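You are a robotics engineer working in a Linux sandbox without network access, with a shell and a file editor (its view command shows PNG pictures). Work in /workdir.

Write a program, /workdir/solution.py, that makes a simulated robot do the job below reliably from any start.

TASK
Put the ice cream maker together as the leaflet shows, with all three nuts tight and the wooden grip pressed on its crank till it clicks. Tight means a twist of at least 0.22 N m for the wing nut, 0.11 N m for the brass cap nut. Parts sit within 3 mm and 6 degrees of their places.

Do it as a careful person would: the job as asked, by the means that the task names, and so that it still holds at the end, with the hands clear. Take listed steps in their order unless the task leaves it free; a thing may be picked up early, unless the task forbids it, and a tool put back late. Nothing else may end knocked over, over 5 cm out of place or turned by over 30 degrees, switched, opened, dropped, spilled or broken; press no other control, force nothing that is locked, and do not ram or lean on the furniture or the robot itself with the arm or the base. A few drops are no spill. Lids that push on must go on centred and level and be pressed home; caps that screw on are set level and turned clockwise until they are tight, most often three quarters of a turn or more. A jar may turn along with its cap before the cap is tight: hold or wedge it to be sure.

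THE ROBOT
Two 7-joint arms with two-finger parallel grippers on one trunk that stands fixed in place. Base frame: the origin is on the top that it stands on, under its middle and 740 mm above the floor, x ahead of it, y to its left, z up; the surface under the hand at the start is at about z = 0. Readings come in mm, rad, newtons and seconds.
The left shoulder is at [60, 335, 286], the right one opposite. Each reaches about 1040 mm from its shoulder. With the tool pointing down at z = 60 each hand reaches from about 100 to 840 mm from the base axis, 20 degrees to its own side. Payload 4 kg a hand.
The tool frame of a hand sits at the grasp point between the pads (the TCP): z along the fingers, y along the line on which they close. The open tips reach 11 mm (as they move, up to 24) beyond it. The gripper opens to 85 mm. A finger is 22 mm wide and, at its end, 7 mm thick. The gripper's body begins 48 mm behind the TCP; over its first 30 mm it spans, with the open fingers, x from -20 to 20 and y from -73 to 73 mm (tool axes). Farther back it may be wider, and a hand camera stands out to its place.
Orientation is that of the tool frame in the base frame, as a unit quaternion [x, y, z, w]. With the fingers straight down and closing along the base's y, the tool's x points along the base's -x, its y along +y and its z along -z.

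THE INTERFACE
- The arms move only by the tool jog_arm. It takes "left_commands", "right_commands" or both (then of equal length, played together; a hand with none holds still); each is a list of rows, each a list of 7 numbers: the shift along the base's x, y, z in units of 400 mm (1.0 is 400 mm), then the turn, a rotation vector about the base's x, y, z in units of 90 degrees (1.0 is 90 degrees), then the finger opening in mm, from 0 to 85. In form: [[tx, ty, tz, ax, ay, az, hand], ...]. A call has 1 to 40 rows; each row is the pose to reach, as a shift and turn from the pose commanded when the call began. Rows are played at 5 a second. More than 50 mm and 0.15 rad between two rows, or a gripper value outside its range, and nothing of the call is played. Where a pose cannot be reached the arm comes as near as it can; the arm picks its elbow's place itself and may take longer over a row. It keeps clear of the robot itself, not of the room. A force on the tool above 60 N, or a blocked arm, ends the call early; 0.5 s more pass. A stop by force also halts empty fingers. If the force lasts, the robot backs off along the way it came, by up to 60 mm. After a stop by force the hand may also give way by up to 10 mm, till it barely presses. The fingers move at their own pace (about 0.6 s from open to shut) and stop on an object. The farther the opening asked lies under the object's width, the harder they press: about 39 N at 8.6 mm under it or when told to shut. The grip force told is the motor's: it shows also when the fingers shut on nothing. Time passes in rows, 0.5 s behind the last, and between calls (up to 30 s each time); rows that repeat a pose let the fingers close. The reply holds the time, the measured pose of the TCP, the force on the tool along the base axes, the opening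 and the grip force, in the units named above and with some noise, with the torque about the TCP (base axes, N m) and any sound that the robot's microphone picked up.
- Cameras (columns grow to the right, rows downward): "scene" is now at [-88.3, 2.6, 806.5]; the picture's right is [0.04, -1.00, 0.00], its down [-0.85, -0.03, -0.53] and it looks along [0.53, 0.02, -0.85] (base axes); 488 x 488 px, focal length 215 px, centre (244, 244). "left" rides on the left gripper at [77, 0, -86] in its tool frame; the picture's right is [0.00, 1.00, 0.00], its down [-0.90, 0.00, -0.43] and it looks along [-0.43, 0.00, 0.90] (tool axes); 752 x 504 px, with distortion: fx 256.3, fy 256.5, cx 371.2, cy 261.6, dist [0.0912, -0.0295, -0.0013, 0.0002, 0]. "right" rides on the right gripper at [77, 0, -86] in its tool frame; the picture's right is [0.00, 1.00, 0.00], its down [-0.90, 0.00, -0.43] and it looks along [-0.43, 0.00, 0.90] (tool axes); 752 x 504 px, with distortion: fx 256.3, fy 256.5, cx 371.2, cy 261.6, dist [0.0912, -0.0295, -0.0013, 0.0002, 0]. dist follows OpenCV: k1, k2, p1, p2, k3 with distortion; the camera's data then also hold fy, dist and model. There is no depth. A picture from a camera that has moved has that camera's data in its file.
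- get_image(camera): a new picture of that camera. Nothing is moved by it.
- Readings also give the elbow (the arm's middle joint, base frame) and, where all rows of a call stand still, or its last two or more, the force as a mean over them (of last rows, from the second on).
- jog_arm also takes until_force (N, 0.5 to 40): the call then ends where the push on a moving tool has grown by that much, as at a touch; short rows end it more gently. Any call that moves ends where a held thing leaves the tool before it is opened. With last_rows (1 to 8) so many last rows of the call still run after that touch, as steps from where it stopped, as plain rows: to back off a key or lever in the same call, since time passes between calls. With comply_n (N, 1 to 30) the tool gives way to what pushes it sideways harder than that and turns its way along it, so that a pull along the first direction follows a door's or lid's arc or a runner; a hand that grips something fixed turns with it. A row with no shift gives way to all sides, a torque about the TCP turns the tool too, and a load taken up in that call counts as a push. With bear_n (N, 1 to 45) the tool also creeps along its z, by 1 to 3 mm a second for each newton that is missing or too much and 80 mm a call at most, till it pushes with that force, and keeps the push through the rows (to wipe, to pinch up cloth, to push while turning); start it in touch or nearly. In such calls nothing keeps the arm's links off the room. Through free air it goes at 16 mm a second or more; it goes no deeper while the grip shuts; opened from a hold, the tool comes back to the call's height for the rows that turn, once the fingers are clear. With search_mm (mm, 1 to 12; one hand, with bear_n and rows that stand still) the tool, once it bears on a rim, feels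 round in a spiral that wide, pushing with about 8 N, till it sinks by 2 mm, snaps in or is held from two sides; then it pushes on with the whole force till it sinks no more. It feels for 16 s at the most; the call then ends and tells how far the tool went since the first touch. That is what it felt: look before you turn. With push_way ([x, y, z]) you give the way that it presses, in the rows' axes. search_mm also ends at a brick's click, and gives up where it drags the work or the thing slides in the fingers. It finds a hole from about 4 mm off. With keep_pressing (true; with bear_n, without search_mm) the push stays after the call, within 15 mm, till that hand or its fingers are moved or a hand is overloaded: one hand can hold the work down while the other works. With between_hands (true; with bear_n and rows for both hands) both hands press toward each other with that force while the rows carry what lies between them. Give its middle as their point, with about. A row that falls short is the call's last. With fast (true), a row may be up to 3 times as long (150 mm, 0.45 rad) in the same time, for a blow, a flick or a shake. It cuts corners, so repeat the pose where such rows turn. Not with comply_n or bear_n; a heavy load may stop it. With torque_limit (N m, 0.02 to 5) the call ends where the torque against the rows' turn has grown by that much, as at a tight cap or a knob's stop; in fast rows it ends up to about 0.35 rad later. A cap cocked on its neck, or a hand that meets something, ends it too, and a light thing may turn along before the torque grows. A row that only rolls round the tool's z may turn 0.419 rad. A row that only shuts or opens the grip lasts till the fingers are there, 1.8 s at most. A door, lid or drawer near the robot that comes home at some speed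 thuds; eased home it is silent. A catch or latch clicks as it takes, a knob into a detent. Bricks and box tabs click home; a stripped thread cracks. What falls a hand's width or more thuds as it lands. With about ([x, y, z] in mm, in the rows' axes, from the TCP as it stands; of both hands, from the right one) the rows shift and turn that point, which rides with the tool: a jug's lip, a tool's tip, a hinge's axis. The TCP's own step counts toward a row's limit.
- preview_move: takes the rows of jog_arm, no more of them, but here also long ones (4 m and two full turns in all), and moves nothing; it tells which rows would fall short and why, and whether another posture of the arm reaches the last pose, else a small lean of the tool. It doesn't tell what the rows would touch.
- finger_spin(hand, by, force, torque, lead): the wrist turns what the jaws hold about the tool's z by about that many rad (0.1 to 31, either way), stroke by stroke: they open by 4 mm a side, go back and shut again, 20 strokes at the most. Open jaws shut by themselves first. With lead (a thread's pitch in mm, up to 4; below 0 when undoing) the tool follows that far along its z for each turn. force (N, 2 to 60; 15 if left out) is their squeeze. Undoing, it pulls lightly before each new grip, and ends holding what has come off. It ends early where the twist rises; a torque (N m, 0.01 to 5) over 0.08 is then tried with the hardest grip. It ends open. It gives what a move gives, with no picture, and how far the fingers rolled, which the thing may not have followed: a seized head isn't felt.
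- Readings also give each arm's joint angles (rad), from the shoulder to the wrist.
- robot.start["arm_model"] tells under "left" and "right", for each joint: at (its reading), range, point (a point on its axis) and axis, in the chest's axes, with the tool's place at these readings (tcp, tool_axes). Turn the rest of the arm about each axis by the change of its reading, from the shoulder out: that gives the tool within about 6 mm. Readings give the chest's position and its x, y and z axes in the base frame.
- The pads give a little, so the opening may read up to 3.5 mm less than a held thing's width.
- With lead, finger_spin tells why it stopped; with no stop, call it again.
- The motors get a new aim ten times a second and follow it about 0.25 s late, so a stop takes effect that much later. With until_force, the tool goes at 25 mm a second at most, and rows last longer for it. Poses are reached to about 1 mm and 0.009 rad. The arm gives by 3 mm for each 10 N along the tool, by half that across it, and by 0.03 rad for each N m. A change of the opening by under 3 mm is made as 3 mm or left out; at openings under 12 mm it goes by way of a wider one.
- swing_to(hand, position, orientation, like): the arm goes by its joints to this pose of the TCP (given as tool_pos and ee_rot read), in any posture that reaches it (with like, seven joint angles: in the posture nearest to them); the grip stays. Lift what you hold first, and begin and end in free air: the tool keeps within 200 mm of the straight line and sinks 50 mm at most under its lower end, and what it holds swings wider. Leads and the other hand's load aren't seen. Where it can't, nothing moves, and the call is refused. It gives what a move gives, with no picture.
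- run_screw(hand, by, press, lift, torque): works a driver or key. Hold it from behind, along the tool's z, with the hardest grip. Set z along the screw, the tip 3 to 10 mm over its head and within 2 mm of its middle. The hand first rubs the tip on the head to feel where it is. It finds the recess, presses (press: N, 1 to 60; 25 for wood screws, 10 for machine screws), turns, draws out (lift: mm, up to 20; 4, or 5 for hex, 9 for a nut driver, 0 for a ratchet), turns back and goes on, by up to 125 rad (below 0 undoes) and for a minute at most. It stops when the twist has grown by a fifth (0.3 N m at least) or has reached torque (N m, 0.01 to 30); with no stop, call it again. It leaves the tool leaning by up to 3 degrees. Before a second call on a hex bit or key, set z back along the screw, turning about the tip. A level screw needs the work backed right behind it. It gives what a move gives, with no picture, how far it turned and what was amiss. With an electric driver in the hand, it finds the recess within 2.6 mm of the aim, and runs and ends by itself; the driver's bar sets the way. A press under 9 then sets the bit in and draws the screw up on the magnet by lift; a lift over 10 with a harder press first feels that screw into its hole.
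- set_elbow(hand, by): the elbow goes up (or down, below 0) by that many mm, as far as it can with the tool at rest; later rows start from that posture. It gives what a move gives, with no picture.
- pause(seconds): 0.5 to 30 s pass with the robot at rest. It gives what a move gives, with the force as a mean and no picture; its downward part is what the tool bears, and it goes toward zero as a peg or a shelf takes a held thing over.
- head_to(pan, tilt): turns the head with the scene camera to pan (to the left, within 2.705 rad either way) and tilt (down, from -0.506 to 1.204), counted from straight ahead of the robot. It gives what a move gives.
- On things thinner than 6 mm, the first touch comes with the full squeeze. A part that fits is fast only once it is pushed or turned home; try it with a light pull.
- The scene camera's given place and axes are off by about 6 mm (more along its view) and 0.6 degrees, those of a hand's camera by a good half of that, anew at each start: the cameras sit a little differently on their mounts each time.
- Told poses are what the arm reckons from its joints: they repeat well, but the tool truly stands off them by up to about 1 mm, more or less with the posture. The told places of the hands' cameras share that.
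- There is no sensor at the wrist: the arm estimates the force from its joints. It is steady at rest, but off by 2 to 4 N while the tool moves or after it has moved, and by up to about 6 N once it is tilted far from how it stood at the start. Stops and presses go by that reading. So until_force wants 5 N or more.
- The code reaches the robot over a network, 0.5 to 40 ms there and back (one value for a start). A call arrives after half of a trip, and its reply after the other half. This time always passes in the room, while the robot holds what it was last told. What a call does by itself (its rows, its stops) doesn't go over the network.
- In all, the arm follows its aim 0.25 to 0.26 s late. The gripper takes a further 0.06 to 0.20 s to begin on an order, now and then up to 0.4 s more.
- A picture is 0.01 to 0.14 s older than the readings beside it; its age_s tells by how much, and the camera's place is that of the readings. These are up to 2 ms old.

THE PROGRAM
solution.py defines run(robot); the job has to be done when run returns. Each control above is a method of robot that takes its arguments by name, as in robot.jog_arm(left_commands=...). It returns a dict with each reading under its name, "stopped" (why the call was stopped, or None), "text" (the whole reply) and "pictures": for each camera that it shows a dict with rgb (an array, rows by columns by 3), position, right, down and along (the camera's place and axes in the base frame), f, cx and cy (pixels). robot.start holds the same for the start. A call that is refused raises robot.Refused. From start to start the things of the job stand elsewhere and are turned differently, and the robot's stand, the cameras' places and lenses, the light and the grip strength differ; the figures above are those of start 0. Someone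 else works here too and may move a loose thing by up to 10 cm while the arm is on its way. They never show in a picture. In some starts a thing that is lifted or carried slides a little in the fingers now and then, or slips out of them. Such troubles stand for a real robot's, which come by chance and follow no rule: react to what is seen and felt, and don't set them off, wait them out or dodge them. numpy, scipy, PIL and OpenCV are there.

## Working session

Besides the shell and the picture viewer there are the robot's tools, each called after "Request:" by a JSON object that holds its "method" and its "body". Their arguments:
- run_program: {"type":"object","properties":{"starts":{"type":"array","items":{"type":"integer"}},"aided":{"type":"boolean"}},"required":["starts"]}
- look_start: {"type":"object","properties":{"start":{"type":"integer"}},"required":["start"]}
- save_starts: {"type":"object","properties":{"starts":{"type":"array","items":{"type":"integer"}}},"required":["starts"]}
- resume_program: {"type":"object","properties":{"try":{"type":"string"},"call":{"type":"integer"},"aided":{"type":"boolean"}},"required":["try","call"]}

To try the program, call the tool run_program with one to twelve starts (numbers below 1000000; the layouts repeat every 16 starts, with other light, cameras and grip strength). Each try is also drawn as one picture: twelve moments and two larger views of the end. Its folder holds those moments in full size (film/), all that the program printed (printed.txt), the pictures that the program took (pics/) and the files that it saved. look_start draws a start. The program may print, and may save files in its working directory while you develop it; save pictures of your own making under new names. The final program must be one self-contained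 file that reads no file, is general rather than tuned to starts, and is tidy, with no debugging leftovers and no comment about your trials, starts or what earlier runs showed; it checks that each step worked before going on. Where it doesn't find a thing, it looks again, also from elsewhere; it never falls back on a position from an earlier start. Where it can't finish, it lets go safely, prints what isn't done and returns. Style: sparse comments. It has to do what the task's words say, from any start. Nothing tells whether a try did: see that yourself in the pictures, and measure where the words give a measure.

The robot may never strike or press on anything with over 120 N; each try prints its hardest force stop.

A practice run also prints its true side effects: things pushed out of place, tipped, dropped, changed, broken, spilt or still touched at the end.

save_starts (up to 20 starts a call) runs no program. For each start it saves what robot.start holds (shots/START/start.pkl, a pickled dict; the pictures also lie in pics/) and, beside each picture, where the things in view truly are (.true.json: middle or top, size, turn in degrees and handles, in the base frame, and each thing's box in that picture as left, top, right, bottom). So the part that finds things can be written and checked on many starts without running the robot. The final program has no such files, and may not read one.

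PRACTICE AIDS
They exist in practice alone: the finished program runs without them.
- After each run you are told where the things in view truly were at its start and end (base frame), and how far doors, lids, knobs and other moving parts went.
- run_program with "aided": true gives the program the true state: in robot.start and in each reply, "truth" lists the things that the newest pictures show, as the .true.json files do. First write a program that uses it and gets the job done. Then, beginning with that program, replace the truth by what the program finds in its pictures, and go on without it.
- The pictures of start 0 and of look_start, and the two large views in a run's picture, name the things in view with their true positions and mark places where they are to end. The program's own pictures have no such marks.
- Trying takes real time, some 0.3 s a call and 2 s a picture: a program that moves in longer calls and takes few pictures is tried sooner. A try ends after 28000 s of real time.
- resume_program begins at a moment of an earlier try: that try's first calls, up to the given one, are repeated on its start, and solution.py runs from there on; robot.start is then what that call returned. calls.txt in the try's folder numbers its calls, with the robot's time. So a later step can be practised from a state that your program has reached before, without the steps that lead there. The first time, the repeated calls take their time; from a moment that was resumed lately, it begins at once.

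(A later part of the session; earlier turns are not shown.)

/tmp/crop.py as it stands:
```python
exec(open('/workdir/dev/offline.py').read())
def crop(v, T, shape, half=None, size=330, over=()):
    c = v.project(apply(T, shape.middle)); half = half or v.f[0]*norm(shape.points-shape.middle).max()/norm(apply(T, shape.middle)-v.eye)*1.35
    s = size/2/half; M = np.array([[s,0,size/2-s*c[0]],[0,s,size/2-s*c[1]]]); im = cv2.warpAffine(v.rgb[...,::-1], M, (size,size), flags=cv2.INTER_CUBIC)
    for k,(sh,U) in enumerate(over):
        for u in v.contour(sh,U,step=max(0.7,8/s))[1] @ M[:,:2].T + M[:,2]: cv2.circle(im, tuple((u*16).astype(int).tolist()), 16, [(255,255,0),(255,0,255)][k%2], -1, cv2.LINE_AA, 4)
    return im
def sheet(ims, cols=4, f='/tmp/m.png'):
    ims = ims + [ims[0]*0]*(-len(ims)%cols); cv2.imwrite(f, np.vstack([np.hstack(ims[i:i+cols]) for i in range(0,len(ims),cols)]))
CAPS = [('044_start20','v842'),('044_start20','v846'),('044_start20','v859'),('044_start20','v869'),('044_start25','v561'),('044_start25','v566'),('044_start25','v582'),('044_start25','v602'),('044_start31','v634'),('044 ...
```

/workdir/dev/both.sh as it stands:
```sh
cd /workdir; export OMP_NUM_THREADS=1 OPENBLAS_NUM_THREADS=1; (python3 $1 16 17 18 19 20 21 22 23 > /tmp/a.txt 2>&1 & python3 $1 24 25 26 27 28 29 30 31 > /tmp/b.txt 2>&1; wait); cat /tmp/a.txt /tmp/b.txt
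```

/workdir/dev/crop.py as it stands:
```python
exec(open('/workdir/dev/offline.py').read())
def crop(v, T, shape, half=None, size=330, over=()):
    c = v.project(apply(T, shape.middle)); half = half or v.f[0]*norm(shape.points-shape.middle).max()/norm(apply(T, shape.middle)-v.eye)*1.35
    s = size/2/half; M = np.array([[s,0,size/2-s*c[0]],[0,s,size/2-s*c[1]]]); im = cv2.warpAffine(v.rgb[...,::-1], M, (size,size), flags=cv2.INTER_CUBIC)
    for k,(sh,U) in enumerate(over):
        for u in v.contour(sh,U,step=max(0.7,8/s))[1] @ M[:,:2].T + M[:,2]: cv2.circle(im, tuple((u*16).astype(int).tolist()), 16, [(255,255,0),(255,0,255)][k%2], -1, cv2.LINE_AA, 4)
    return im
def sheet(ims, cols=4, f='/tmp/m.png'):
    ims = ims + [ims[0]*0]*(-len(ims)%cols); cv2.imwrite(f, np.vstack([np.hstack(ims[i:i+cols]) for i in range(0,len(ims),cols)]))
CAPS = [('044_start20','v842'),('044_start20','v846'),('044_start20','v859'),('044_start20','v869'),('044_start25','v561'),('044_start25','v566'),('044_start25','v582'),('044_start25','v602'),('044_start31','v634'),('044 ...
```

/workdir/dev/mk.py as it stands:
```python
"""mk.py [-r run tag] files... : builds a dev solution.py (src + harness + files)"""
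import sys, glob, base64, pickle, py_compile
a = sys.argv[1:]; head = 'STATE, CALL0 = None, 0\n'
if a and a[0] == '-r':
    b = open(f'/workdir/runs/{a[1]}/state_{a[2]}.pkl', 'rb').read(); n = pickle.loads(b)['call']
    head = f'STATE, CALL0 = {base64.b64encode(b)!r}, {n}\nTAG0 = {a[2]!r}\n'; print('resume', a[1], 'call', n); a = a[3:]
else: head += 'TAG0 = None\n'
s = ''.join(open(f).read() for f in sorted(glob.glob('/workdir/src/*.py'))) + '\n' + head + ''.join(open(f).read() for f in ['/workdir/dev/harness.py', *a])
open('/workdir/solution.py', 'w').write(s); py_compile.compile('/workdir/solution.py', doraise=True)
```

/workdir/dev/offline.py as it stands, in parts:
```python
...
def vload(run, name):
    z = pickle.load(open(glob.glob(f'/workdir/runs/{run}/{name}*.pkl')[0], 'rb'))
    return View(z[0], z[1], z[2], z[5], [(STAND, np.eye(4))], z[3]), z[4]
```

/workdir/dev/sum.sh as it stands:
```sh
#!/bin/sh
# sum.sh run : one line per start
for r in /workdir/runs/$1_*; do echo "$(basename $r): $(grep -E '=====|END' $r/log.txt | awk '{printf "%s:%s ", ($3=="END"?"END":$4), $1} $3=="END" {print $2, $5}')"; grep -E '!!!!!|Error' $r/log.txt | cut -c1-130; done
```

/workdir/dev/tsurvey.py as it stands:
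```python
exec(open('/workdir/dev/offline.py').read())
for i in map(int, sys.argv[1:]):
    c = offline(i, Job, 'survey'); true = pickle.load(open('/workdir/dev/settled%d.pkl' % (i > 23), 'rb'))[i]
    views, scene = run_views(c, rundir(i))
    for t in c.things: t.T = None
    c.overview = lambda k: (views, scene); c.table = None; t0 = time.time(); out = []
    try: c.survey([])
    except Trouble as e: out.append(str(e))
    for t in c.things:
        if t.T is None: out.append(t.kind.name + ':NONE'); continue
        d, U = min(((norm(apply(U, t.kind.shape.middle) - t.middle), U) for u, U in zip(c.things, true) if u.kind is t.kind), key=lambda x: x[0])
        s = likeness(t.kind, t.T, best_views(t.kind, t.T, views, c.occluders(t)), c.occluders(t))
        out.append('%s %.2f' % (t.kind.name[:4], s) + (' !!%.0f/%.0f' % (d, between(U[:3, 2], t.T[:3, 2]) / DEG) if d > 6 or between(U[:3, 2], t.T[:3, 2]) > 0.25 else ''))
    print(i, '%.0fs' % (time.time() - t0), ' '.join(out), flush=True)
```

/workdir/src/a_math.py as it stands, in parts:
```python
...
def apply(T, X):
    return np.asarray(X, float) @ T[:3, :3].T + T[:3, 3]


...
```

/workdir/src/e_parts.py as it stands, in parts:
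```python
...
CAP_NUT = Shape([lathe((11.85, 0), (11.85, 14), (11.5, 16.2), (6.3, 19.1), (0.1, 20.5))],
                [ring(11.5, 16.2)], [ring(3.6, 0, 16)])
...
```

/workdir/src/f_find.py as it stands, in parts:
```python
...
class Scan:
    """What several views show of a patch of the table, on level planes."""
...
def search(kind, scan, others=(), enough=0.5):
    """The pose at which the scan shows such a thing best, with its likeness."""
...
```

```bash
cd /workdir && cat > /tmp/b.py <<'EOF'
exec(open('/workdir/dev/crop.py').read())
def test(run,names,floor):
    vs=[vload(run,n) for n in names]; m=apply(vs[-1][1][0],CAP_NUT.middle); vs=[v for v,_ in vs]
    for views in ([vs[0]],[vs[1]],vs):
        t=time.time(); s,T=search(cap_kind,Scan(views,m[:2]-146,m[:2]+146,2.5))
        print(run,names,len(views),'%.2f'%s,T[:3,2].round(1),T[:3,3],'%.1fs'%(time.time()-t))
test('044_start20',['v842','v846'],0)
test('044_start20',['v854','v859'],0)
test('044_start20',['v789','v794'],8)
test('044_start25',['v561','v566'],0)
test('044_start31',['v634','v639'],0)
EOF
python3 /tmp/b.py; sh dev/both.sh dev/tsurvey.py
```

```text
044_start20 ['v842', 'v846'] 1 0.81 [-0.6  0.8  0.1] [564.16 -63.82  11.32] 0.7s
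044_start20 ['v842', 'v846'] 1 0.68 [-0.6  0.8  0.1] [562.31 -63.29   9.41] 0.7s
044_start20 ['v842', 'v846'] 2 0.82 [-0.6  0.8  0.1] [563.67 -63.92  10.91] 0.8s
044_start20 ['v854', 'v859'] 1 0.66 [-0.6  0.8  0.1] [562.16 -62.92   9.31] 0.6s
044_start20 ['v854', 'v859'] 1 0.81 [-0.6  0.8  0.1] [564.08 -64.99  10.05] 0.7s
044_start20 ['v854', 'v859'] 2 0.78 [-0.6  0.8  0.1] [563.74 -64.35  11.28] 1.0s
044_start20 ['v789', 'v794'] 1 0.82 [0. 0. 1.] [564.1  -71.52  11.75] 0.6s
044_start20 ['v789', 'v794'] 1 0.78 [ 0. -0.  1.] [561.83 -70.56   6.22] 0.6s
044_start20 ['v789', 'v794'] 2 0.81 [ 0.  -0.1  1. ] [563.87 -70.97   7.88] 0.9s
044_start25 ['v561', 'v566'] 1 0.78 [ 0.1 -0.   1. ] [559.47  54.65   2.33] 0.6s
044_start25 ['v561', 'v566'] 1 0.67 [-0.1  0.   1. ] [559.2   55.2    2.63] 0.6s
044_start25 ['v561', 'v566'] 2 0.79 [ 0. -0.  1.] [559.18  54.88   0.96] 0.9s
044_start31 ['v634', 'v639'] 1 0.82 [0.  0.1 1. ] [471.21  66.61   2.74] 0.7s
044_start31 ['v634', 'v639'] 1 0.82 [ 0.  -0.1  1. ] [471.04  67.53   2.85] 0.7s
044_start31 ['v634', 'v639'] 2 0.87 [ 0.1 -0.   1. ] [470.79  67.27   2.42] 0.9s
16 30s pail 0.86 leaf 0.88 can 0.93 !!6/1 lid 0.94 fram 0.94 boar 0.93 boar 0.92 cran 0.83 dash 0.75 cap  0.80 grip 0.86 wing 0.76 wing 0.73
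17 26s pail 0.86 leaf 0.85 can 0.90 lid 0.92 fram 0.94 boar 0.91 boar 0.93 cran 0.81 dash 0.76 cap  0.68 grip 0.84 wing 0.78 wing 0.76
18 24s pail 0.88 leaf 0.85 can 0.89 lid 0.89 fram 0.93 boar 0.90 boar 0.90 cran 0.72 dash 0.71 cap  0.68 !!3/90 grip 0.60 !!2/161 wing 0.75 wing 0.76
19 24s pail 0.90 leaf 0.83 can 0.90 lid 0.94 fram 0.94 boar 0.94 boar 0.94 cran 0.82 dash 0.77 cap  0.76 grip 0.90 wing 0.76 wing 0.64
20 25s pail 0.83 leaf 0.86 can 0.91 lid 0.93 fram 0.93 boar 0.96 boar 0.90 cran 0.78 dash 0.75 cap  0.73 grip 0.87 wing 0.83 wing 0.78
21 25s pail 0.87 leaf 0.89 can 0.94 lid 0.90 fram 0.93 boar 0.91 boar 0.94 cran 0.72 dash 0.74 cap  0.70 grip 0.73 wing 0.82 wing 0.76
22 26s pail 0.88 leaf 0.87 can 0.91 lid 0.91 fram 0.93 !!6/0 boar 0.88 boar 0.91 cran 0.73 dash 0.75 cap  0.80 grip 0.81 wing 0.78 wing 0.77
23 37s pail 0.87 leaf 0.87 can 0.91 lid 0.92 fram 0.95 boar 0.90 boar 0.92 cran 0.77 dash 0.71 cap  0.67 grip 0.86 wing 0.81 wing 0.80
24 29s pail 0.90 leaf 0.90 can 0.90 lid 0.87 fram 0.94 boar 0.94 boar 0.91 cran 0.73 dash 0.75 cap  0.71 grip 0.85 wing 0.75 wing 0.76
25 26s pail 0.89 leaf 0.88 can 0.93 lid 0.91 fram 0.93 boar 0.92 boar 0.87 cran 0.74 dash 0.73 cap  0.60 !!2/91 grip 0.68 wing 0.78 wing 0.75 !!4/32
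26 25s pail 0.90 leaf 0.80 can 0.86 lid 0.93 fram 0.94 boar 0.95 boar 0.94 cran 0.81 dash 0.69 cap  0.74 grip 0.86 wing 0.80 wing 0.77
27 25s pail 0.90 leaf 0.81 can 0.85 lid 0.95 fram 0.93 boar 0.95 boar 0.91 cran 0.79 dash 0.74 cap  0.75 grip 0.90 wing 0.66 wing 0.51 !!180/63
28 26s pail 0.85 leaf 0.90 can 0.84 lid 0.93 fram 0.94 boar 0.93 boar 0.91 cran 0.81 dash 0.80 cap  0.72 grip 0.84 wing 0.82 wing 0.82
29 25s pail 0.84 leaf 0.87 can 0.91 lid 0.89 fram 0.94 boar 0.90 boar 0.90 cran 0.75 dash 0.73 cap  0.78 grip 0.80 wing 0.77 wing 0.59
30 25s pail 0.89 leaf 0.86 can 0.93 lid 0.89 fram 0.94 boar 0.87 boar 0.91 cran 0.75 dash 0.83 cap  0.73 grip 0.82 wing 0.82 wing 0.79
31 25s pail 0.84 leaf 0.89 can 0.85 lid 0.91 fram 0.92 boar 0.96 boar 0.92 cran 0.80 dash 0.69 cap  0.73 grip 0.88 wing 0.82 wing 0.77
```

```bash
cd /workdir && sed -i 's/{print $2, $5}/{print $2, $5, $7}/' dev/sum.sh && python3 dev/mk.py dev/job.py
```

```text
(no output)
```

Request:
{"method": "run_program", "body": {"starts": [101,102,103,104,107,108], "aided": true}}

```text
start 101: the program ran to its end; ended at 2218 s after 900 calls; force stops 0; side effects: none; picture: runs/056_start101/film.png
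truly, at the start (base frame, mm): ice cream pail middle [393.0, -19.0, 104.0], turned 132.0 degrees; cream can middle [266.0, 172.0, 81.0], turned -97.0 degrees; dasher middle [129.0, 398.0, 32.0], turned -127.0 degrees; can lid middle [569.0, -152.0, 21.0], turned 135.0 degrees; cross frame middle [775.0, -180.0, 27.0], turned -116.0 degrees; crank arm middle [640.0, -93.0, 26.0], turned 135.0 degrees; wing nut middle [480.0, 208.0, 8.0], turned -100.0 degrees; wing nut middle [606.0, 109.0, 8.0], turned 94.0 degrees; brass cap nut middle [503.0, 163.0, 10.0], turned 131.0 degrees; crank grip middle [796.0, -16.0, 12.0], turned -65.0 degrees; ice cream maker leaflet middle [437.0, -397.0, 133.0], turned 129.0 degrees; ice cream parts board middle [661.0, -131.0, 9.0], turned 135.0 degrees; ice cream parts board middle [291.0, 259.0, 9.0], turned 136.0 degrees
truly, at the end (base frame, mm): ice cream pail middle [394.0, -20.0, 104.0], turned 132.0 degrees; cream can middle [393.0, -20.0, 89.0], turned -26.0 degrees; can lid middle [394.0, -20.0, 166.0], turned -29.0 degrees; cross frame middle [395.0, -19.0, 192.0], turned 132.0 degrees; crank arm middle [420.0, 3.0, 221.0], turned 40.0 degrees; wing nut middle [468.0, -101.0, 205.0], turned -81.0 degrees; wing nut middle [320.0, 62.0, 205.0], turned -52.0 degrees; brass cap nut middle [395.0, -19.0, 226.0], turned 26.0 degrees; crank grip middle [446.0, 25.0, 236.0], turned 27.0 degrees; ice cream maker leaflet middle [437.0, -397.0, 133.0], turned 129.0 degrees
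truly, parts that move: toaster browning dial turns from 0 (shut) to 250 (open) degrees: 100 at the start, 100 to 100 on the way, 100 at the end; toaster lever slides from 0 (shut) to 76 (open) mm: -0 at the start, -0 to -0 on the way, -0 at the end; toaster cancel button slides from 0 (shut) to 2 (open) mm: -0 at the start, -0 to -0 on the way, -0 at the end
Trouble in putting the frame on: the frame does not go in
The ice cream maker is put together.

start 102: the program ran to its end; ended at 2255 s after 867 calls; force stops 0; side effects: none; picture: runs/056_start102/film.png
truly, at the start (base frame, mm): ice cream pail middle [382.0, -28.0, 104.0], turned 135.0 degrees; cream can middle [233.0, 154.0, 81.0], turned -92.0 degrees; dasher middle [424.0, 121.0, 32.0], turned 120.0 degrees; can lid middle [569.0, -152.0, 21.0], turned 135.0 degrees; cross frame middle [722.0, -192.0, 29.0], turned -135.0 degrees; crank arm middle [640.0, -93.0, 26.0], turned 135.0 degrees; wing nut middle [814.0, -173.0, 8.0], turned 46.0 degrees; wing nut middle [679.0, 74.0, 8.0], turned -155.0 degrees; brass cap nut middle [748.0, -317.0, 10.0], turned 19.0 degrees; crank grip middle [616.0, 95.0, 12.0], turned 26.0 degrees; ice cream maker leaflet middle [453.0, -393.0, 133.0], turned 134.0 degrees; ice cream parts board middle [661.0, -131.0, 9.0], turned 135.0 degrees; ice cream parts board middle [292.0, 257.0, 9.0], turned 133.0 degrees
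truly, at the end (base frame, mm): ice cream pail middle [384.0, -22.0, 104.0], turned 127.0 degrees; cream can middle [383.0, -23.0, 89.0], turned -57.0 degrees; can lid middle [384.0, -22.0, 166.0], turned 150.0 degrees; cross frame middle [385.0, -22.0, 192.0], turned -53.0 degrees; crank arm middle [412.0, -2.0, 221.0], turned 34.0 degrees; wing nut middle [450.0, -110.0, 205.0], turned -109.0 degrees; wing nut middle [318.0, 67.0, 205.0], turned -110.0 degrees; brass cap nut middle [386.0, -21.0, 226.0], turned 84.0 degrees; crank grip middle [440.0, 17.0, 236.0], turned 58.0 degrees; ice cream maker leaflet middle [453.0, -393.0, 133.0], turned 134.0 degrees
truly, parts that move: toaster browning dial turns from 0 (shut) to 250 (open) degrees: 100 at the start, 100 to 100 on the way, 100 at the end; toaster cancel button slides from 0 (shut) to 2 (open) mm: -0 at the start, -0 to -0 on the way, -0 at the end; toaster lever slides from 0 (shut) to 76 (open) mm: -0 at the start, -0 to -0 on the way, -0 at the end
Trouble in tightening wing nut 1: no way to take hold of the wing nut
Trouble in tightening wing nut 1: no way to take hold of the wing nut
The ice cream maker is put together.

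start 103: the program ran to its end; ended at 699 s after 297 calls; force stops 0; side effects: none; picture: runs/056_start103/film.png
truly, at the start (base frame, mm): ice cream pail middle [346.0, -64.0, 104.0], turned 135.0 degrees; cream can middle [206.0, 90.0, 81.0], turned -174.0 degrees; dasher middle [398.0, 63.0, 97.0], turned -52.0 degrees; can lid middle [548.0, -219.0, 21.0], turned 148.0 degrees; cross frame middle [710.0, -226.0, 29.0], turned -136.0 degrees; crank arm middle [651.0, -124.0, 26.0], turned -104.0 degrees; wing nut middle [604.0, 80.0, 8.0], turned 80.0 degrees; wing nut middle [512.0, 95.0, 8.0], turned 4.0 degrees; brass cap nut middle [717.0, -142.0, 18.0], turned 120.0 degrees; crank grip middle [594.0, 20.0, 12.0], turned -132.0 degrees; ice cream parts board middle [244.0, 216.0, 9.0], turned 135.0 degrees; ice cream maker leaflet middle [394.0, -451.0, 133.0], turned 143.0 degrees
truly, at the end (base frame, mm): ice cream pail middle [346.0, -64.0, 104.0], turned 135.0 degrees; cream can middle [347.0, -64.0, 89.0], turned 96.0 degrees; dasher middle [575.0, -405.0, 32.0], turned -135.0 degrees; can lid middle [548.0, -219.0, 21.0], turned 148.0 degrees; cross frame middle [710.0, -226.0, 29.0], turned -136.0 degrees; crank arm middle [651.0, -124.0, 26.0], turned -104.0 degrees; wing nut middle [604.0, 80.0, 8.0], turned 80.0 degrees; wing nut middle [512.0, 95.0, 8.0], turned 4.0 degrees; brass cap nut middle [717.0, -142.0, 18.0], turned 120.0 degrees; crank grip middle [594.0, 20.0, 12.0], turned -132.0 degrees; ice cream maker leaflet middle [394.0, -451.0, 133.0], turned 143.0 degrees
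truly, parts that move: toaster browning dial turns from 0 (shut) to 250 (open) degrees: 100 at the start, 100 to 100 on the way, 100 at the end; toaster cancel button slides from 0 (shut) to 2 (open) mm: -0 at the start, -0 to -0 on the way, -0 at the end
Trouble in putting the dasher in: the left hand did not get there (out of reach)
Trouble in putting the dasher in: the left hand still holds the dasher
Trouble in putting the dasher in: the left hand did not get there (out of reach)
Trouble in putting the dasher in: the left hand still holds the dasher
Trouble in putting the dasher in: the left hand did not get there (out of reach)
Trouble in putting the dasher in: the left hand still holds the dasher
Not done: putting the dasher in, pressing the lid on, putting the frame on, tightening wing nut 1, tightening wing nut 2, putting the crank on, tightening the cap nut, pressing the grip on

start 104: the program ran to its end; ended at 2489 s after 1061 calls; force stops 0; side effects: none; picture: runs/056_start104/film.png
truly, at the start (base frame, mm): ice cream pail middle [382.0, -28.0, 104.0], turned 135.0 degrees; cream can middle [187.0, 102.0, 79.0], turned 83.0 degrees; dasher middle [481.0, 123.0, 31.0], turned 82.0 degrees; can lid middle [539.0, -182.0, 21.0], turned -113.0 degrees; cross frame middle [761.0, -163.0, 29.0], turned -120.0 degrees; crank arm middle [640.0, -93.0, 26.0], turned 135.0 degrees; wing nut middle [425.0, 129.0, 8.0], turned 155.0 degrees; wing nut middle [636.0, 117.0, 8.0], turned -45.0 degrees; brass cap nut middle [531.0, 148.0, 10.0], turned 3.0 degrees; crank grip middle [568.0, -17.0, 12.0], turned 150.0 degrees; ice cream maker leaflet middle [438.0, -416.0, 133.0], turned 144.0 degrees; ice cream parts board middle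 [661.0, -131.0, 9.0], turned 135.0 degrees; ice cream parts board middle [275.0, 245.0, 9.0], turned 133.0 degrees
truly, at the end (base frame, mm): ice cream pail middle [382.0, -26.0, 104.0], turned 133.0 degrees; cream can middle [381.0, -27.0, 89.0], turned -53.0 degrees; can lid middle [382.0, -28.0, 166.0], turned -32.0 degrees; cross frame middle [382.0, -27.0, 192.0], turned -47.0 degrees; crank arm middle [407.0, -4.0, 221.0], turned 43.0 degrees; wing nut middle [307.0, 54.0, 205.0], turned 112.0 degrees; wing nut middle [457.0, -107.0, 205.0], turned -115.0 degrees; brass cap nut middle [383.0, -26.0, 226.0], turned 135.0 degrees; crank grip middle [432.0, 19.0, 236.0], turned -119.0 degrees; ice cream maker leaflet middle [438.0, -416.0, 133.0], turned 144.0 degrees
truly, parts that move: toaster browning dial turns from 0 (shut) to 250 (open) degrees: 100 at the start, 100 to 100 on the way, 100 at the end; toaster cancel button slides from 0 (shut) to 2 (open) mm: -0 at the start, -0 to -0 on the way, -0 at the end
Trouble in tightening wing nut 2: the left arm did not get there (stopped (left hand): the held thing left the tool; the commanded pose is now the measured one)
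Trouble in putting the crank on: the crank slipped out of the fingers
Trouble in tightening the cap nut: the cap nut does not go in
The ice cream maker is put together.

start 107: the program ran to its end; ended at 1105 s after 423 calls; force stops 0; side effects: none; picture: runs/056_start107/film.png
truly, at the start (base frame, mm): ice cream pail middle [315.0, -159.0, 104.0], turned 135.0 degrees; cream can middle [393.0, 62.0, 77.0], turned 68.0 degrees; dasher middle [210.0, 176.0, 40.0], turned -64.0 degrees; can lid middle [458.0, -335.0, 21.0], turned -60.0 degrees; cross frame middle [654.0, -376.0, 23.0], turned -121.0 degrees; crank arm middle [560.0, -258.0, 26.0], turned -20.0 degrees; wing nut middle [484.0, 28.0, 8.0], turned -150.0 degrees; wing nut middle [527.0, -147.0, 9.0], turned -95.0 degrees; brass cap nut middle [686.0, -137.0, 10.0], turned -29.0 degrees; crank grip middle [523.0, -55.0, 12.0], turned 47.0 degrees; ice cream maker leaflet middle [340.0, -540.0, 133.0], turned 133.0 degrees; ice cream parts board middle [590.0, -272.0, 9.0], turned 135.0 degrees
truly, at the end (base frame, mm): ice cream pail middle [315.0, -159.0, 104.0], turned 135.0 degrees; cream can middle [315.0, -158.0, 89.0], turned 128.0 degrees; dasher middle [315.0, -158.0, 123.0], turned -43.0 degrees; can lid middle [314.0, -159.0, 166.0], turned 64.0 degrees; cross frame middle [314.0, -159.0, 192.0], turned -45.0 degrees; crank arm middle [560.0, -258.0, 26.0], turned -20.0 degrees; wing nut middle [424.0, 86.0, 8.0], turned -149.0 degrees; wing nut middle [527.0, -147.0, 9.0], turned -95.0 degrees; brass cap nut middle [686.0, -137.0, 10.0], turned -29.0 degrees; crank grip middle [523.0, -55.0, 12.0], turned 47.0 degrees; ice cream maker leaflet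 middle [340.0, -540.0, 133.0], turned 133.0 degrees
truly, parts that move: toaster browning dial turns from 0 (shut) to 250 (open) degrees: 100 at the start, 100 to 100 on the way, 100 at the end; toaster cancel button slides from 0 (shut) to 2 (open) mm: -0 at the start, -0 to -0 on the way, -0 at the end; toaster lever slides from 0 (shut) to 76 (open) mm: -0 at the start, -0 to -0 on the way, -0 at the end
Trouble in tightening wing nut 1: no way to take hold of the wing nut
Trouble in tightening wing nut 1: no way to take hold of the wing nut
Trouble in tightening wing nut 1: no way to take hold of the wing nut
Trouble in tightening wing nut 1: no way to take hold of the wing nut
Trouble in tightening wing nut 1: no way to take hold of the wing nut
Trouble in tightening wing nut 1: no way to take hold of the wing nut
Not done: tightening wing nut 1, tightening wing nut 2, putting the crank on, tightening the cap nut, pressing the grip on

start 108: the program ran to its end; ended at 2413 s after 1002 calls; force stops 0; side effects: none; picture: runs/056_start108/film.png
truly, at the start (base frame, mm): ice cream pail middle [364.0, -68.0, 104.0], turned -138.0 degrees; cream can middle [169.0, 82.0, 81.0], turned 141.0 degrees; dasher middle [381.0, 71.0, 32.0], turned -105.0 degrees; can lid middle [461.0, -243.0, 21.0], turned 138.0 degrees; cross frame middle [651.0, -262.0, 29.0], turned -135.0 degrees; crank arm middle [569.0, -163.0, 26.0], turned 135.0 degrees; wing nut middle [467.0, 109.0, 8.0], turned 171.0 degrees; wing nut middle [548.0, -287.0, 16.0], turned 4.0 degrees; brass cap nut middle [608.0, -82.0, 18.0], turned -180.0 degrees; crank grip middle [676.0, -382.0, 12.0], turned 117.0 degrees; ice cream maker leaflet middle [388.0, -464.0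, 133.0], turned 133.0 degrees; ice cream parts board middle [590.0, -202.0, 9.0], turned 135.0 degrees; ice cream parts board middle [217.0, 185.0, 9.0], turned 138.0 degrees
truly, at the end (base frame, mm): ice cream pail middle [361.0, -68.0, 104.0], turned -141.0 degrees; cream can middle [361.0, -69.0, 89.0], turned 38.0 degrees; can lid middle [361.0, -68.0, 166.0], turned 158.0 degrees; cross frame middle [361.0, -68.0, 192.0], turned -141.0 degrees; crank arm middle [343.0, -39.0, 221.0], turned 121.0 degrees; wing nut middle [446.0, 2.0, 205.0], turned 17.0 degrees; wing nut middle [276.0, -138.0, 205.0], turned -26.0 degrees; brass cap nut middle [360.0, -67.0, 226.0], turned 36.0 degrees; crank grip middle [326.0, -10.0, 236.0], turned 67.0 degrees; ice cream maker leaflet middle [388.0, -464.0, 133.0], turned 133.0 degrees
truly, parts that move: toaster browning dial turns from 0 (shut) to 250 (open) degrees: 100 at the start, 100 to 100 on the way, 100 at the end; toaster cancel button slides from 0 (shut) to 2 (open) mm: -0 at the start, -0 to -0 on the way, -0 at the end; toaster lever slides from 0 (shut) to 76 (open) mm: -0 at the start, -0 to -0 on the way, -0 at the end
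Trouble in tightening wing nut 2: the right hand did not get there (out of reach)
Trouble in tightening wing nut 2: the wing nut does not go in
Trouble in putting the crank on: the crank slipped out of the fingers
The ice cream maker is put together.
```

```bash
cd /workdir && sh dev/sum.sh 056; cat dev/lg.sh; grep -h YAWS runs/056_*/log.txt | cut -c1-220
```

```text
056_start101: 0:0 1:35 2:69 3:114 4:159 5:359 6:512 7:683 8:727 9:813 END:899 2218s 124 528
293  588s !!!!! TROUBLE the frame does not go in
056_start102: 0:0 1:36 2:71 3:151 4:218 5:258 6:465 7:638 8:706 9:788 END:866 2255s 139 526
268  623s !!!!! TROUBLE no way to take hold of the wing nut
285  682s !!!!! TROUBLE no way to take hold of the wing nut
056_start103: 0:0 1:35 2:72 END:293 699s 106 522
131  349s !!!!! TROUBLE the left hand did not get there (out of reach)
196  495s !!!!! TROUBLE the left hand did not get there (out of reach)
261  641s !!!!! TROUBLE the left hand did not get there (out of reach)
056_start104: 0:0 1:35 2:70 3:150 4:197 5:233 6:401 7:601 8:710 9:946 END:1059 2489s 152 540
428  984s !!!!! TROUBLE the left arm did not get there (stopped (left hand): the held thing left the tool; the commanded pose is n
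624 1490s !!!!! TROUBLE the crank slipped out of the fingers
842 1860s !!!!! TROUBLE the cap nut does not go in
056_start107: 0:0 1:35 2:70 3:116 4:164 5:204 END:423 1105s 162 515
219  492s !!!!! TROUBLE no way to take hold of the wing nut
237  549s !!!!! TROUBLE no way to take hold of the wing nut
288  697s !!!!! TROUBLE no way to take hold of the wing nut
309  765s !!!!! TROUBLE no way to take hold of the wing nut
357  892s !!!!! TROUBLE no way to take hold of the wing nut
420 1097s !!!!! TROUBLE no way to take hold of the wing nut
056_start108: 0:0 1:36 2:69 3:118 4:166 5:207 6:356 7:746 8:837 9:922 END:1000 2413s 144 504
467 1113s !!!!! TROUBLE the right hand did not get there (out of reach)
615 1326s !!!!! TROUBLE the wing nut does not go in
768 1719s !!!!! TROUBLE the crank slipped out of the fingers
#!/bin/sh
# lg.sh run [from_call to_call] : compact log
R=$(ls -d /workdir/runs/$1* | tail -1)
awk -v a=${2:-0} -v b=${3:-99999} '$1+0>=a && $1+0<=b' $R/log.txt | sed -e "s/(right hand): the force on the tool changed by as much as was asked.*/TOUCH/; s/(left hand): the force on the tool changed by as much as was asked.*/TOUCH/; s/{'until_force': \(.\)}/uf\1/; s/  */ /g; s/ z\[ *-*0\.0* *-*0\.0* *1\.0* *\]//; s/, 'push_way': \[0, 0, -1\]//; s/{'by.*'lead': [0-9.]*}//; s/the twist at the wrist rose to the torque asked for/TWIST/; s/'fingers rolled'/rolled/" | grep -v -E "${X:-^$}" | cut -c1-${W:-170}
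780 1738s    YAWS before {'dasher': (132.0, 0), 'crossframe': (132.0, 0), 'crankarm': (42.0, 7), 'capnut': (-98.0, 0)}
795 1977s    YAWS screwed {'dasher': (132.0, 1), 'crossframe': (132.0, 0), 'crankarm': (42.0, 1), 'capnut': (47.0, 1)}
803 2004s    YAWS screwed {'dasher': (129.0, 1), 'crossframe': (132.0, 0), 'crankarm': (40.0, 1), 'capnut': (25.0, 1)}
813 2011s    YAWS after {'dasher': (129.0, 1), 'crossframe': (132.0, 0), 'crankarm': (40.0, 1), 'capnut': (25.0, 1)}
753 1819s    YAWS before {'dasher': (-144.0, 0), 'crossframe': (-52.0, 0), 'crankarm': (36.0, 7), 'capnut': (-169.0, 0)}
768 2032s    YAWS screwed {'dasher': (-143.0, 0), 'crossframe': (-53.0, 0), 'crankarm': (38.0, 0), 'capnut': (92.0, 0)}
778 2073s    YAWS screwed {'dasher': (-146.0, 1), 'crossframe': (-53.0, 0), 'crankarm': (34.0, 1), 'capnut': (83.0, 1)}
788 2079s    YAWS after {'dasher': (-146.0, 1), 'crossframe': (-53.0, 0), 'crankarm': (34.0, 1), 'capnut': (83.0, 1)}
911 1991s    YAWS before {'dasher': (42.0, 1), 'crossframe': (-47.0, 0), 'crankarm': (41.0, 8), 'capnut': (-127.0, 1)}
926 2205s    YAWS screwed {'dasher': (45.0, 1), 'crossframe': (-47.0, 0), 'crankarm': (45.0, 0), 'capnut': (140.0, 0)}
936 2247s    YAWS screwed {'dasher': (42.0, 1), 'crossframe': (-47.0, 0), 'crankarm': (43.0, 1), 'capnut': (134.0, 1)}
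946 2254s    YAWS after {'dasher': (42.0, 1), 'crossframe': (-47.0, 0), 'crankarm': (43.0, 1), 'capnut': (134.0, 1)}
886 1957s    YAWS before {'dasher': (129.0, 1), 'crossframe': (-141.0, 0), 'crankarm': (129.0, 8), 'capnut': (-97.0, 1)}
904 2221s    YAWS screwed {'dasher': (126.0, 0), 'crossframe': (-141.0, 0), 'crankarm': (126.0, 0), 'capnut': (61.0, 0)}
912 2248s    YAWS screwed {'dasher': (122.0, 1), 'crossframe': (-141.0, 0), 'crankarm': (123.0, 0), 'capnut': (38.0, 0)}
922 2254s    YAWS after {'crossframe': (-141.0, 0), 'crankarm': (123.0, 0), 'capnut': (38.0, 0)}
```

```bash
cd /workdir && W=200 X='STATE|TRUTH' sh dev/lg.sh 056_start103 72 200
```

```text
 72 201s ===== 2 putting the dasher in
 77 214s study dasher -> [1] [407.9 111.7 5.9] z[-0.092 -0.476 0.875] yaw -51.4 like 0.71 
 80 222s study dasher -> [2] [407.8 111.4 5.6] z[-0.09 -0.469 0.878] yaw -51.3 like 0.71 0.58 
 80 222s plan dasher -> [5] left cost 8.5 lean 31/0 pinch [ 0. 0. 136.] w10 at [-0. 0. 12.9] [111.5 135. 41. ] z[ 1. -0. 0.] yaw 90.0 
 88 256s jog_arm l uf8 [396.1, 54.3, 136.2] F [0.9, 2.4, 0.2] Mz -0.13 w 29.6 
 92 260s check_hold -> . dasher pinch at [-0.2 -0.1 13.4] axis [-0.866 0.001 -0.5 ] w 10.0 sup 0.93 (1.7s)
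 92 260s pick dasher -> True (2.1s)
 97 280s check_hold -> . dasher pinch at [-0.3 -0.1 13.4] axis [-0.866 0.001 -0.5 ] w 10.0 sup 0.94 (1.8s)
 99 285s jog_arm l uf8 [253.6, 135.1, 63.1] F [0.3, 0.6, 0.5] Mz -0.12 w 10.0 
100 287s jog_arm l uf6 [254.1, 134.9, 51.6] F [0.4, -0.3, 1.6] Mz 0.07 w 10.0 
108 305s study dasher -> [1] [112.3 135.7 41.2] z[ 1. -0.006 -0.001] yaw 89.7 like 0.80 
113 319s study dasher -> [2] [111.8 135.1 41.2] z[ 1. -0.003 -0.001] yaw 89.9 like 0.81 0.84 
113 319s plan dasher -> [5] left cost 4.0 lean 30/0 pinch [ 0. 0. 167.] w10 at [ 0. 0. 11.9] final 
121 332s jog_arm l uf8 [285.1, 134.1, 51.3] F [-1.9, -0.4, -0.5] Mz 0.0 w 30.4 
125 336s check_hold -> . dasher pinch at [ 0.1 -0. 11.9] axis [-0.86 -0.002 -0.51 ] w 10.0 sup 0.90 (1.6s)
125 336s pick dasher -> True (2.8s)
129 348s jog_arm l {} [218.9, -34.0, 393.2] F [-0.9, 3.1, -1.3] Mz -0.55 w 10.0 {'left hand out of reach, approached as far as the arm can': "row 4 (row 4: the arm would meet the robot's body; short b
130 348s jog_arm l {} [219.4, -34.1, 393.1] F [-1.0, 3.3, -1.2] Mz -0.59 w 10.0 {'left hand out of reach, approached as far as the arm can': "row 1 (row 1: the arm would meet the robot's body; short b
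131 349s jog_arm l {} [219.4, -34.1, 393.1] F [-1.0, 3.3, -1.3] Mz -0.58 w 10.0 {'left hand out of reach, approached as far as the arm can': "row 1 (row 1: the arm would meet the robot's body; short b
131 349s !!!!! TROUBLE the left hand did not get there (out of reach)
134 351s check_hold -> . dasher pinch at [ 0.3 -0.3 12. ] axis [-0.861 -0.002 -0.509] w 10.0 sup 0.87 
138 357s check_hold -> . dasher pinch at [ 0.4 -0.4 12.1] axis [-0.86 -0.003 -0.51 ] w 10.0 sup 0.87 
142 361s check_hold -> . dasher pinch at [ 0.5 -0.4 12.1] axis [-0.859 -0.003 -0.511] w 10.0 sup 0.87 (1.8s)
148 372s check_hold -> . dasher pinch at [ 0.2 -0.2 12.2] axis [-0.858 -0.001 -0.513] w 10.0 sup 0.89 
154 388s check_hold -> . dasher pinch at [-0. 0. 12.2] axis [-0.861 -0.001 -0.508] w 10.0 sup 0.91 
156 392s jog_arm l uf8 [525.3, -356.1, 53.3] F [0.1, 2.0, -0.8] Mz -0.22 w 10.0 
157 395s jog_arm l uf6 [526.1, -355.7, 43.5] F [0.2, 1.6, 0.6] Mz -0.25 w 10.0 
165 414s study pail -> [1] [346.7 -64.3 0.1] z[-0.001 0. 1. ] yaw -45.1 like 0.90 
168 426s study pail -> [2] [346.7 -64.3 0.1] z[-0.001 0. 1. ] yaw -45.1 like 0.89 0.85 
168 426s find_pail -> None [346.5 -64.3 0. ] yaw -45.2 
173 436s study dasher -> [1] [ 647.5 -479.8 33. ] z[-0.701 0.713 -0. ] yaw -135.5 like 0.74 
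176 445s study dasher -> [2] [ 647.6 -480.2 33.3] z[-0.702 0.712 -0.003] yaw -135.2 like 0.78 0.78 
176 445s plan dasher -> [5] left cost 4.3 lean 30/-0 pinch [ 0. 0. 167.] w10 at [ 0. 0. 11.9] final 
184 475s jog_arm l uf8 [526.4, -354.5, 44.6] F [-1.5, 1.6, -0.4] Mz 0.06 w 30.0 
188 479s check_hold -> . dasher pinch at [ 0.5 0.1 12.8] axis [-0.862 -0.002 -0.506] w 10.0 sup 0.90 (1.5s)
188 479s pick dasher -> True (2.0s)
189 482s REFUSED swing_to it found no way there; nothing moved
189 482s REFUSED swing_to it found no way there; nothing moved
194 493s jog_arm l {} [218.5, -33.8, 392.6] F [-0.1, -0.1, -2.4] Mz -0.25 w 10.0 {'left hand out of reach, approached as far as the arm can': "row 4 (row 4: the arm would meet the robot's body; short 
195 494s jog_arm l {} [218.9, -34.0, 393.0] F [-0.6, -0.1, -3.0] Mz -0.3 w 10.0 {'left hand out of reach, approached as far as the arm can': "row 1 (row 1: the arm would meet the robot's body; short b
196 495s jog_arm l {} [218.9, -34.0, 392.9] F [-0.6, 0.0, -3.0] Mz -0.3 w 10.0 {'left hand out of reach, approached as far as the arm can': "row 1 (row 1: the arm would meet the robot's body; short by
196 495s !!!!! TROUBLE the left hand did not get there (out of reach)
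199 497s check_hold -> . dasher pinch at [ 0.9 -0.2 12.8] axis [-0.86 -0.002 -0.51 ] w 10.0 sup 0.87 (1.9s)
```

```bash
cd /workdir && cat src/d_arm.py
```

```text
# ---------------------------------------------------------------- arms

def spin(axis, angles):
    return turn(np.multiply.outer(angles, axis))


def zyz(R):
    return (np.arctan2(R[:, 1, 2], R[:, 0, 2]), np.arccos(np.clip(R[:, 2, 2], -1, 1)),
            np.arctan2(R[:, 2, 1], -R[:, 2, 0]))


class Arm:
    """Kinematics of one arm, for choosing postures."""

    def __init__(self, model, chest):
        self.at = np.array(model["at"])
        self.point = np.array(model["point"]) + chest
        self.axis = unit(model["axis"])
        self.low, self.high = np.array(model["range"]).T
        self.tool = pose(np.array(model["tcp"]) + chest, np.array(model["tool_axes"]).T)
        tools, joints, ways = self.forward(np.zeros((1, 7)))
        self.rest = tools[0, :3, :3]
        self.sign = np.sign(ways[0].sum(1))
        self.shoulder = np.r_[joints[0, 0, :2], joints[0, 1, 2]]
        self.upper, self.fore, self.hand = np.diff(np.r_[joints[0, [1, 3, 5], 2], tools[0, 2, 3]])

    def forward(self, q):
        """Tool poses, joint places and joint axes for rows of joint angles."""
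        R, t = np.tile(np.eye(3), (len(q), 1, 1)), np.zeros((len(q), 3))
        joints, ways = [], []
        for i in range(7):
            joints.append(R @ self.point[i] + t)
            ways.append(R @ self.axis[i])
            R = R @ spin(self.axis[i], q[:, i] - self.at[i])
            t = joints[-1] - R @ self.point[i]
        T = np.tile(np.eye(4), (len(q), 1, 1))
        T[:, :3, :3], T[:, :3, 3] = R @ self.tool[:3, :3], R @ self.tool[:3, 3] + t
        return T, np.stack(joints, 1), np.stack(ways, 1)

    def tool_at(self, q):
        return self.forward(q[None])[0][0]

    def room(self, q):
        return np.minimum(q - self.low, self.high - q)

    def cost(self, q):
        """How near rows of joint angles are to limits and to stretched joints."""
        return (8 * np.sum(np.maximum(0.45 - self.room(q), 0) ** 2, 1) + 0.06 * np.sum(q[:, [0, 2, 4]] ** 2, 1)
                + 6 * np.maximum(0.7 - q[:, 3], 0) ** 2 + 4 * np.maximum(0.35 - np.abs(q[:, 5]), 0))

    def postures(self, T, swivels=np.arange(-75, 76, 15) * DEG):
        """Joint angles that reach the pose with the elbow up, each with a cost."""
        swivel, shoulder_flip, wrist_flip = grid(swivels, [0, 1], [0, 1]).T
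        wrist = np.tile(T[:3, 3] - self.hand * T[:3, 2] - self.shoulder, (len(swivel), 1))
        if not 215 < norm(wrist[0]) < self.upper + self.fore + 5:
            return np.zeros((0, 7)), np.zeros(0)
        for _ in range(3):
            d = np.minimum(norm(wrist), self.upper + self.fore - 0.5)[:, None]
            n = unit(wrist)
            up = unit(EZ - n * n[:, 2:])
            ahead = (d * d + self.upper ** 2 - self.fore ** 2) / (2 * d)
            out = np.cos(swivel)[:, None] * up + np.sin(swivel)[:, None] * np.cross(n, up)
            elbow = ahead * n + np.sqrt(np.maximum(self.upper ** 2 - ahead ** 2, 1)) * out
            e1, e2 = unit(elbow), unit(d * n - elbow)
            R = axes(e1, e2)
            bend = np.arccos(np.clip(np.sum(e1 * e2, 1), -1, 1))
            rest = (R @ spin(EY, bend)).transpose(0, 2, 1) @ T[:3, :3] @ self.rest.T
            q = np.stack([*zyz(R), bend, *zyz(rest)], 1)
            for first, flip in ((0, shoulder_flip), (4, wrist_flip)):
                q[:, [first, first + 2]] += np.pi * flip[:, None]
                q[:, first + 1] *= 1 - 2 * flip
            q = wrap(q * self.sign)
            error = self.forward(q)[0][:, :3, 3] - T[:3, 3]
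            wrist = wrist - error
        good = (norm(error) < 4) & (self.room(q).min(1) > 0.04) & (q[:, 3] > 0.25)
        cost = self.cost(q) + 0.8 * swivel ** 2 + 0.3 * wrist_flip
        order = np.flatnonzero(good)[np.argsort(cost[good])]
        return q[order], cost[order]

    def strain(self, places, pointing):
        """A quick estimate of the postures' cost for many places and directions of the tool."""
        wrist = places - self.hand * pointing - self.shoulder
        d = norm(wrist)[..., None]
        ahead = (d * d + self.upper ** 2 - self.fore ** 2) / (2 * d)
        n = wrist / d
        elbow = ahead * n + np.sqrt(np.maximum(self.upper ** 2 - ahead ** 2, 1)) * unit(EZ - n * n[..., 2:])
        bend = np.arccos(np.clip(np.sum(unit(wrist - elbow) * pointing, -1), -1, 1))
        d = d[..., 0]
        cost = ((d - 520) / 210) ** 4 + 12 * np.maximum(bend - 1.6, 0) ** 2 + 4 * np.maximum(0.35 - bend, 0)
        return np.where((d > 235) & (d < self.upper + self.fore - 6) & (bend < 2.45), cost, np.inf)

    def towards(self, q, T, stiff=300.0):
        """Moves the joints from q as near to the pose as they get; stiff weighs the angles."""
        far, angle = gap(T, self.tool_at(q))
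        weight = np.repeat([1, stiff], 3)
        for k in [*range(int(far / 30 + angle / 0.2) + 1, 0, -1), 1, 1, 1]:
            tools, joints, ways = self.forward(q[None])
            miss = np.r_[T[:3, 3] - tools[0, :3, 3], rotvec_of(T @ inverse(tools[0]))] * weight
            J = np.c_[np.cross(ways[0], tools[0, :3, 3] - joints[0]), ways[0]].T * weight[:, None]
            free = np.clip(self.room(q) / 0.3, 0.15, 1)
            step = free * (J.T @ np.linalg.solve(J * free @ J.T + 100 * np.eye(6), miss / k))
            q = np.clip(q + step / max(1, np.abs(step).max() / 0.3), self.low + 0.05, self.high - 0.05)
            q[3] = max(q[3], 0.25)
        return q

    def follow(self, q, T):
        """The posture that a straight move from q to the pose ends in, or None."""
        q = self.towards(q, T)
        far, angle = gap(T, self.tool_at(q))
        return q if far < 1 and angle < 0.01 else None

    def links(self, q):
        """The middle of the upper arm, the elbow, the wrist and the flange, for rows of angles."""
        tools, joints, _ = self.forward(q)
        return np.concatenate([joints[:, [2, 3, 5]], (tools[:, :3, 3] - 190 * tools[:, :3, 2])[:, None]], 1)
```

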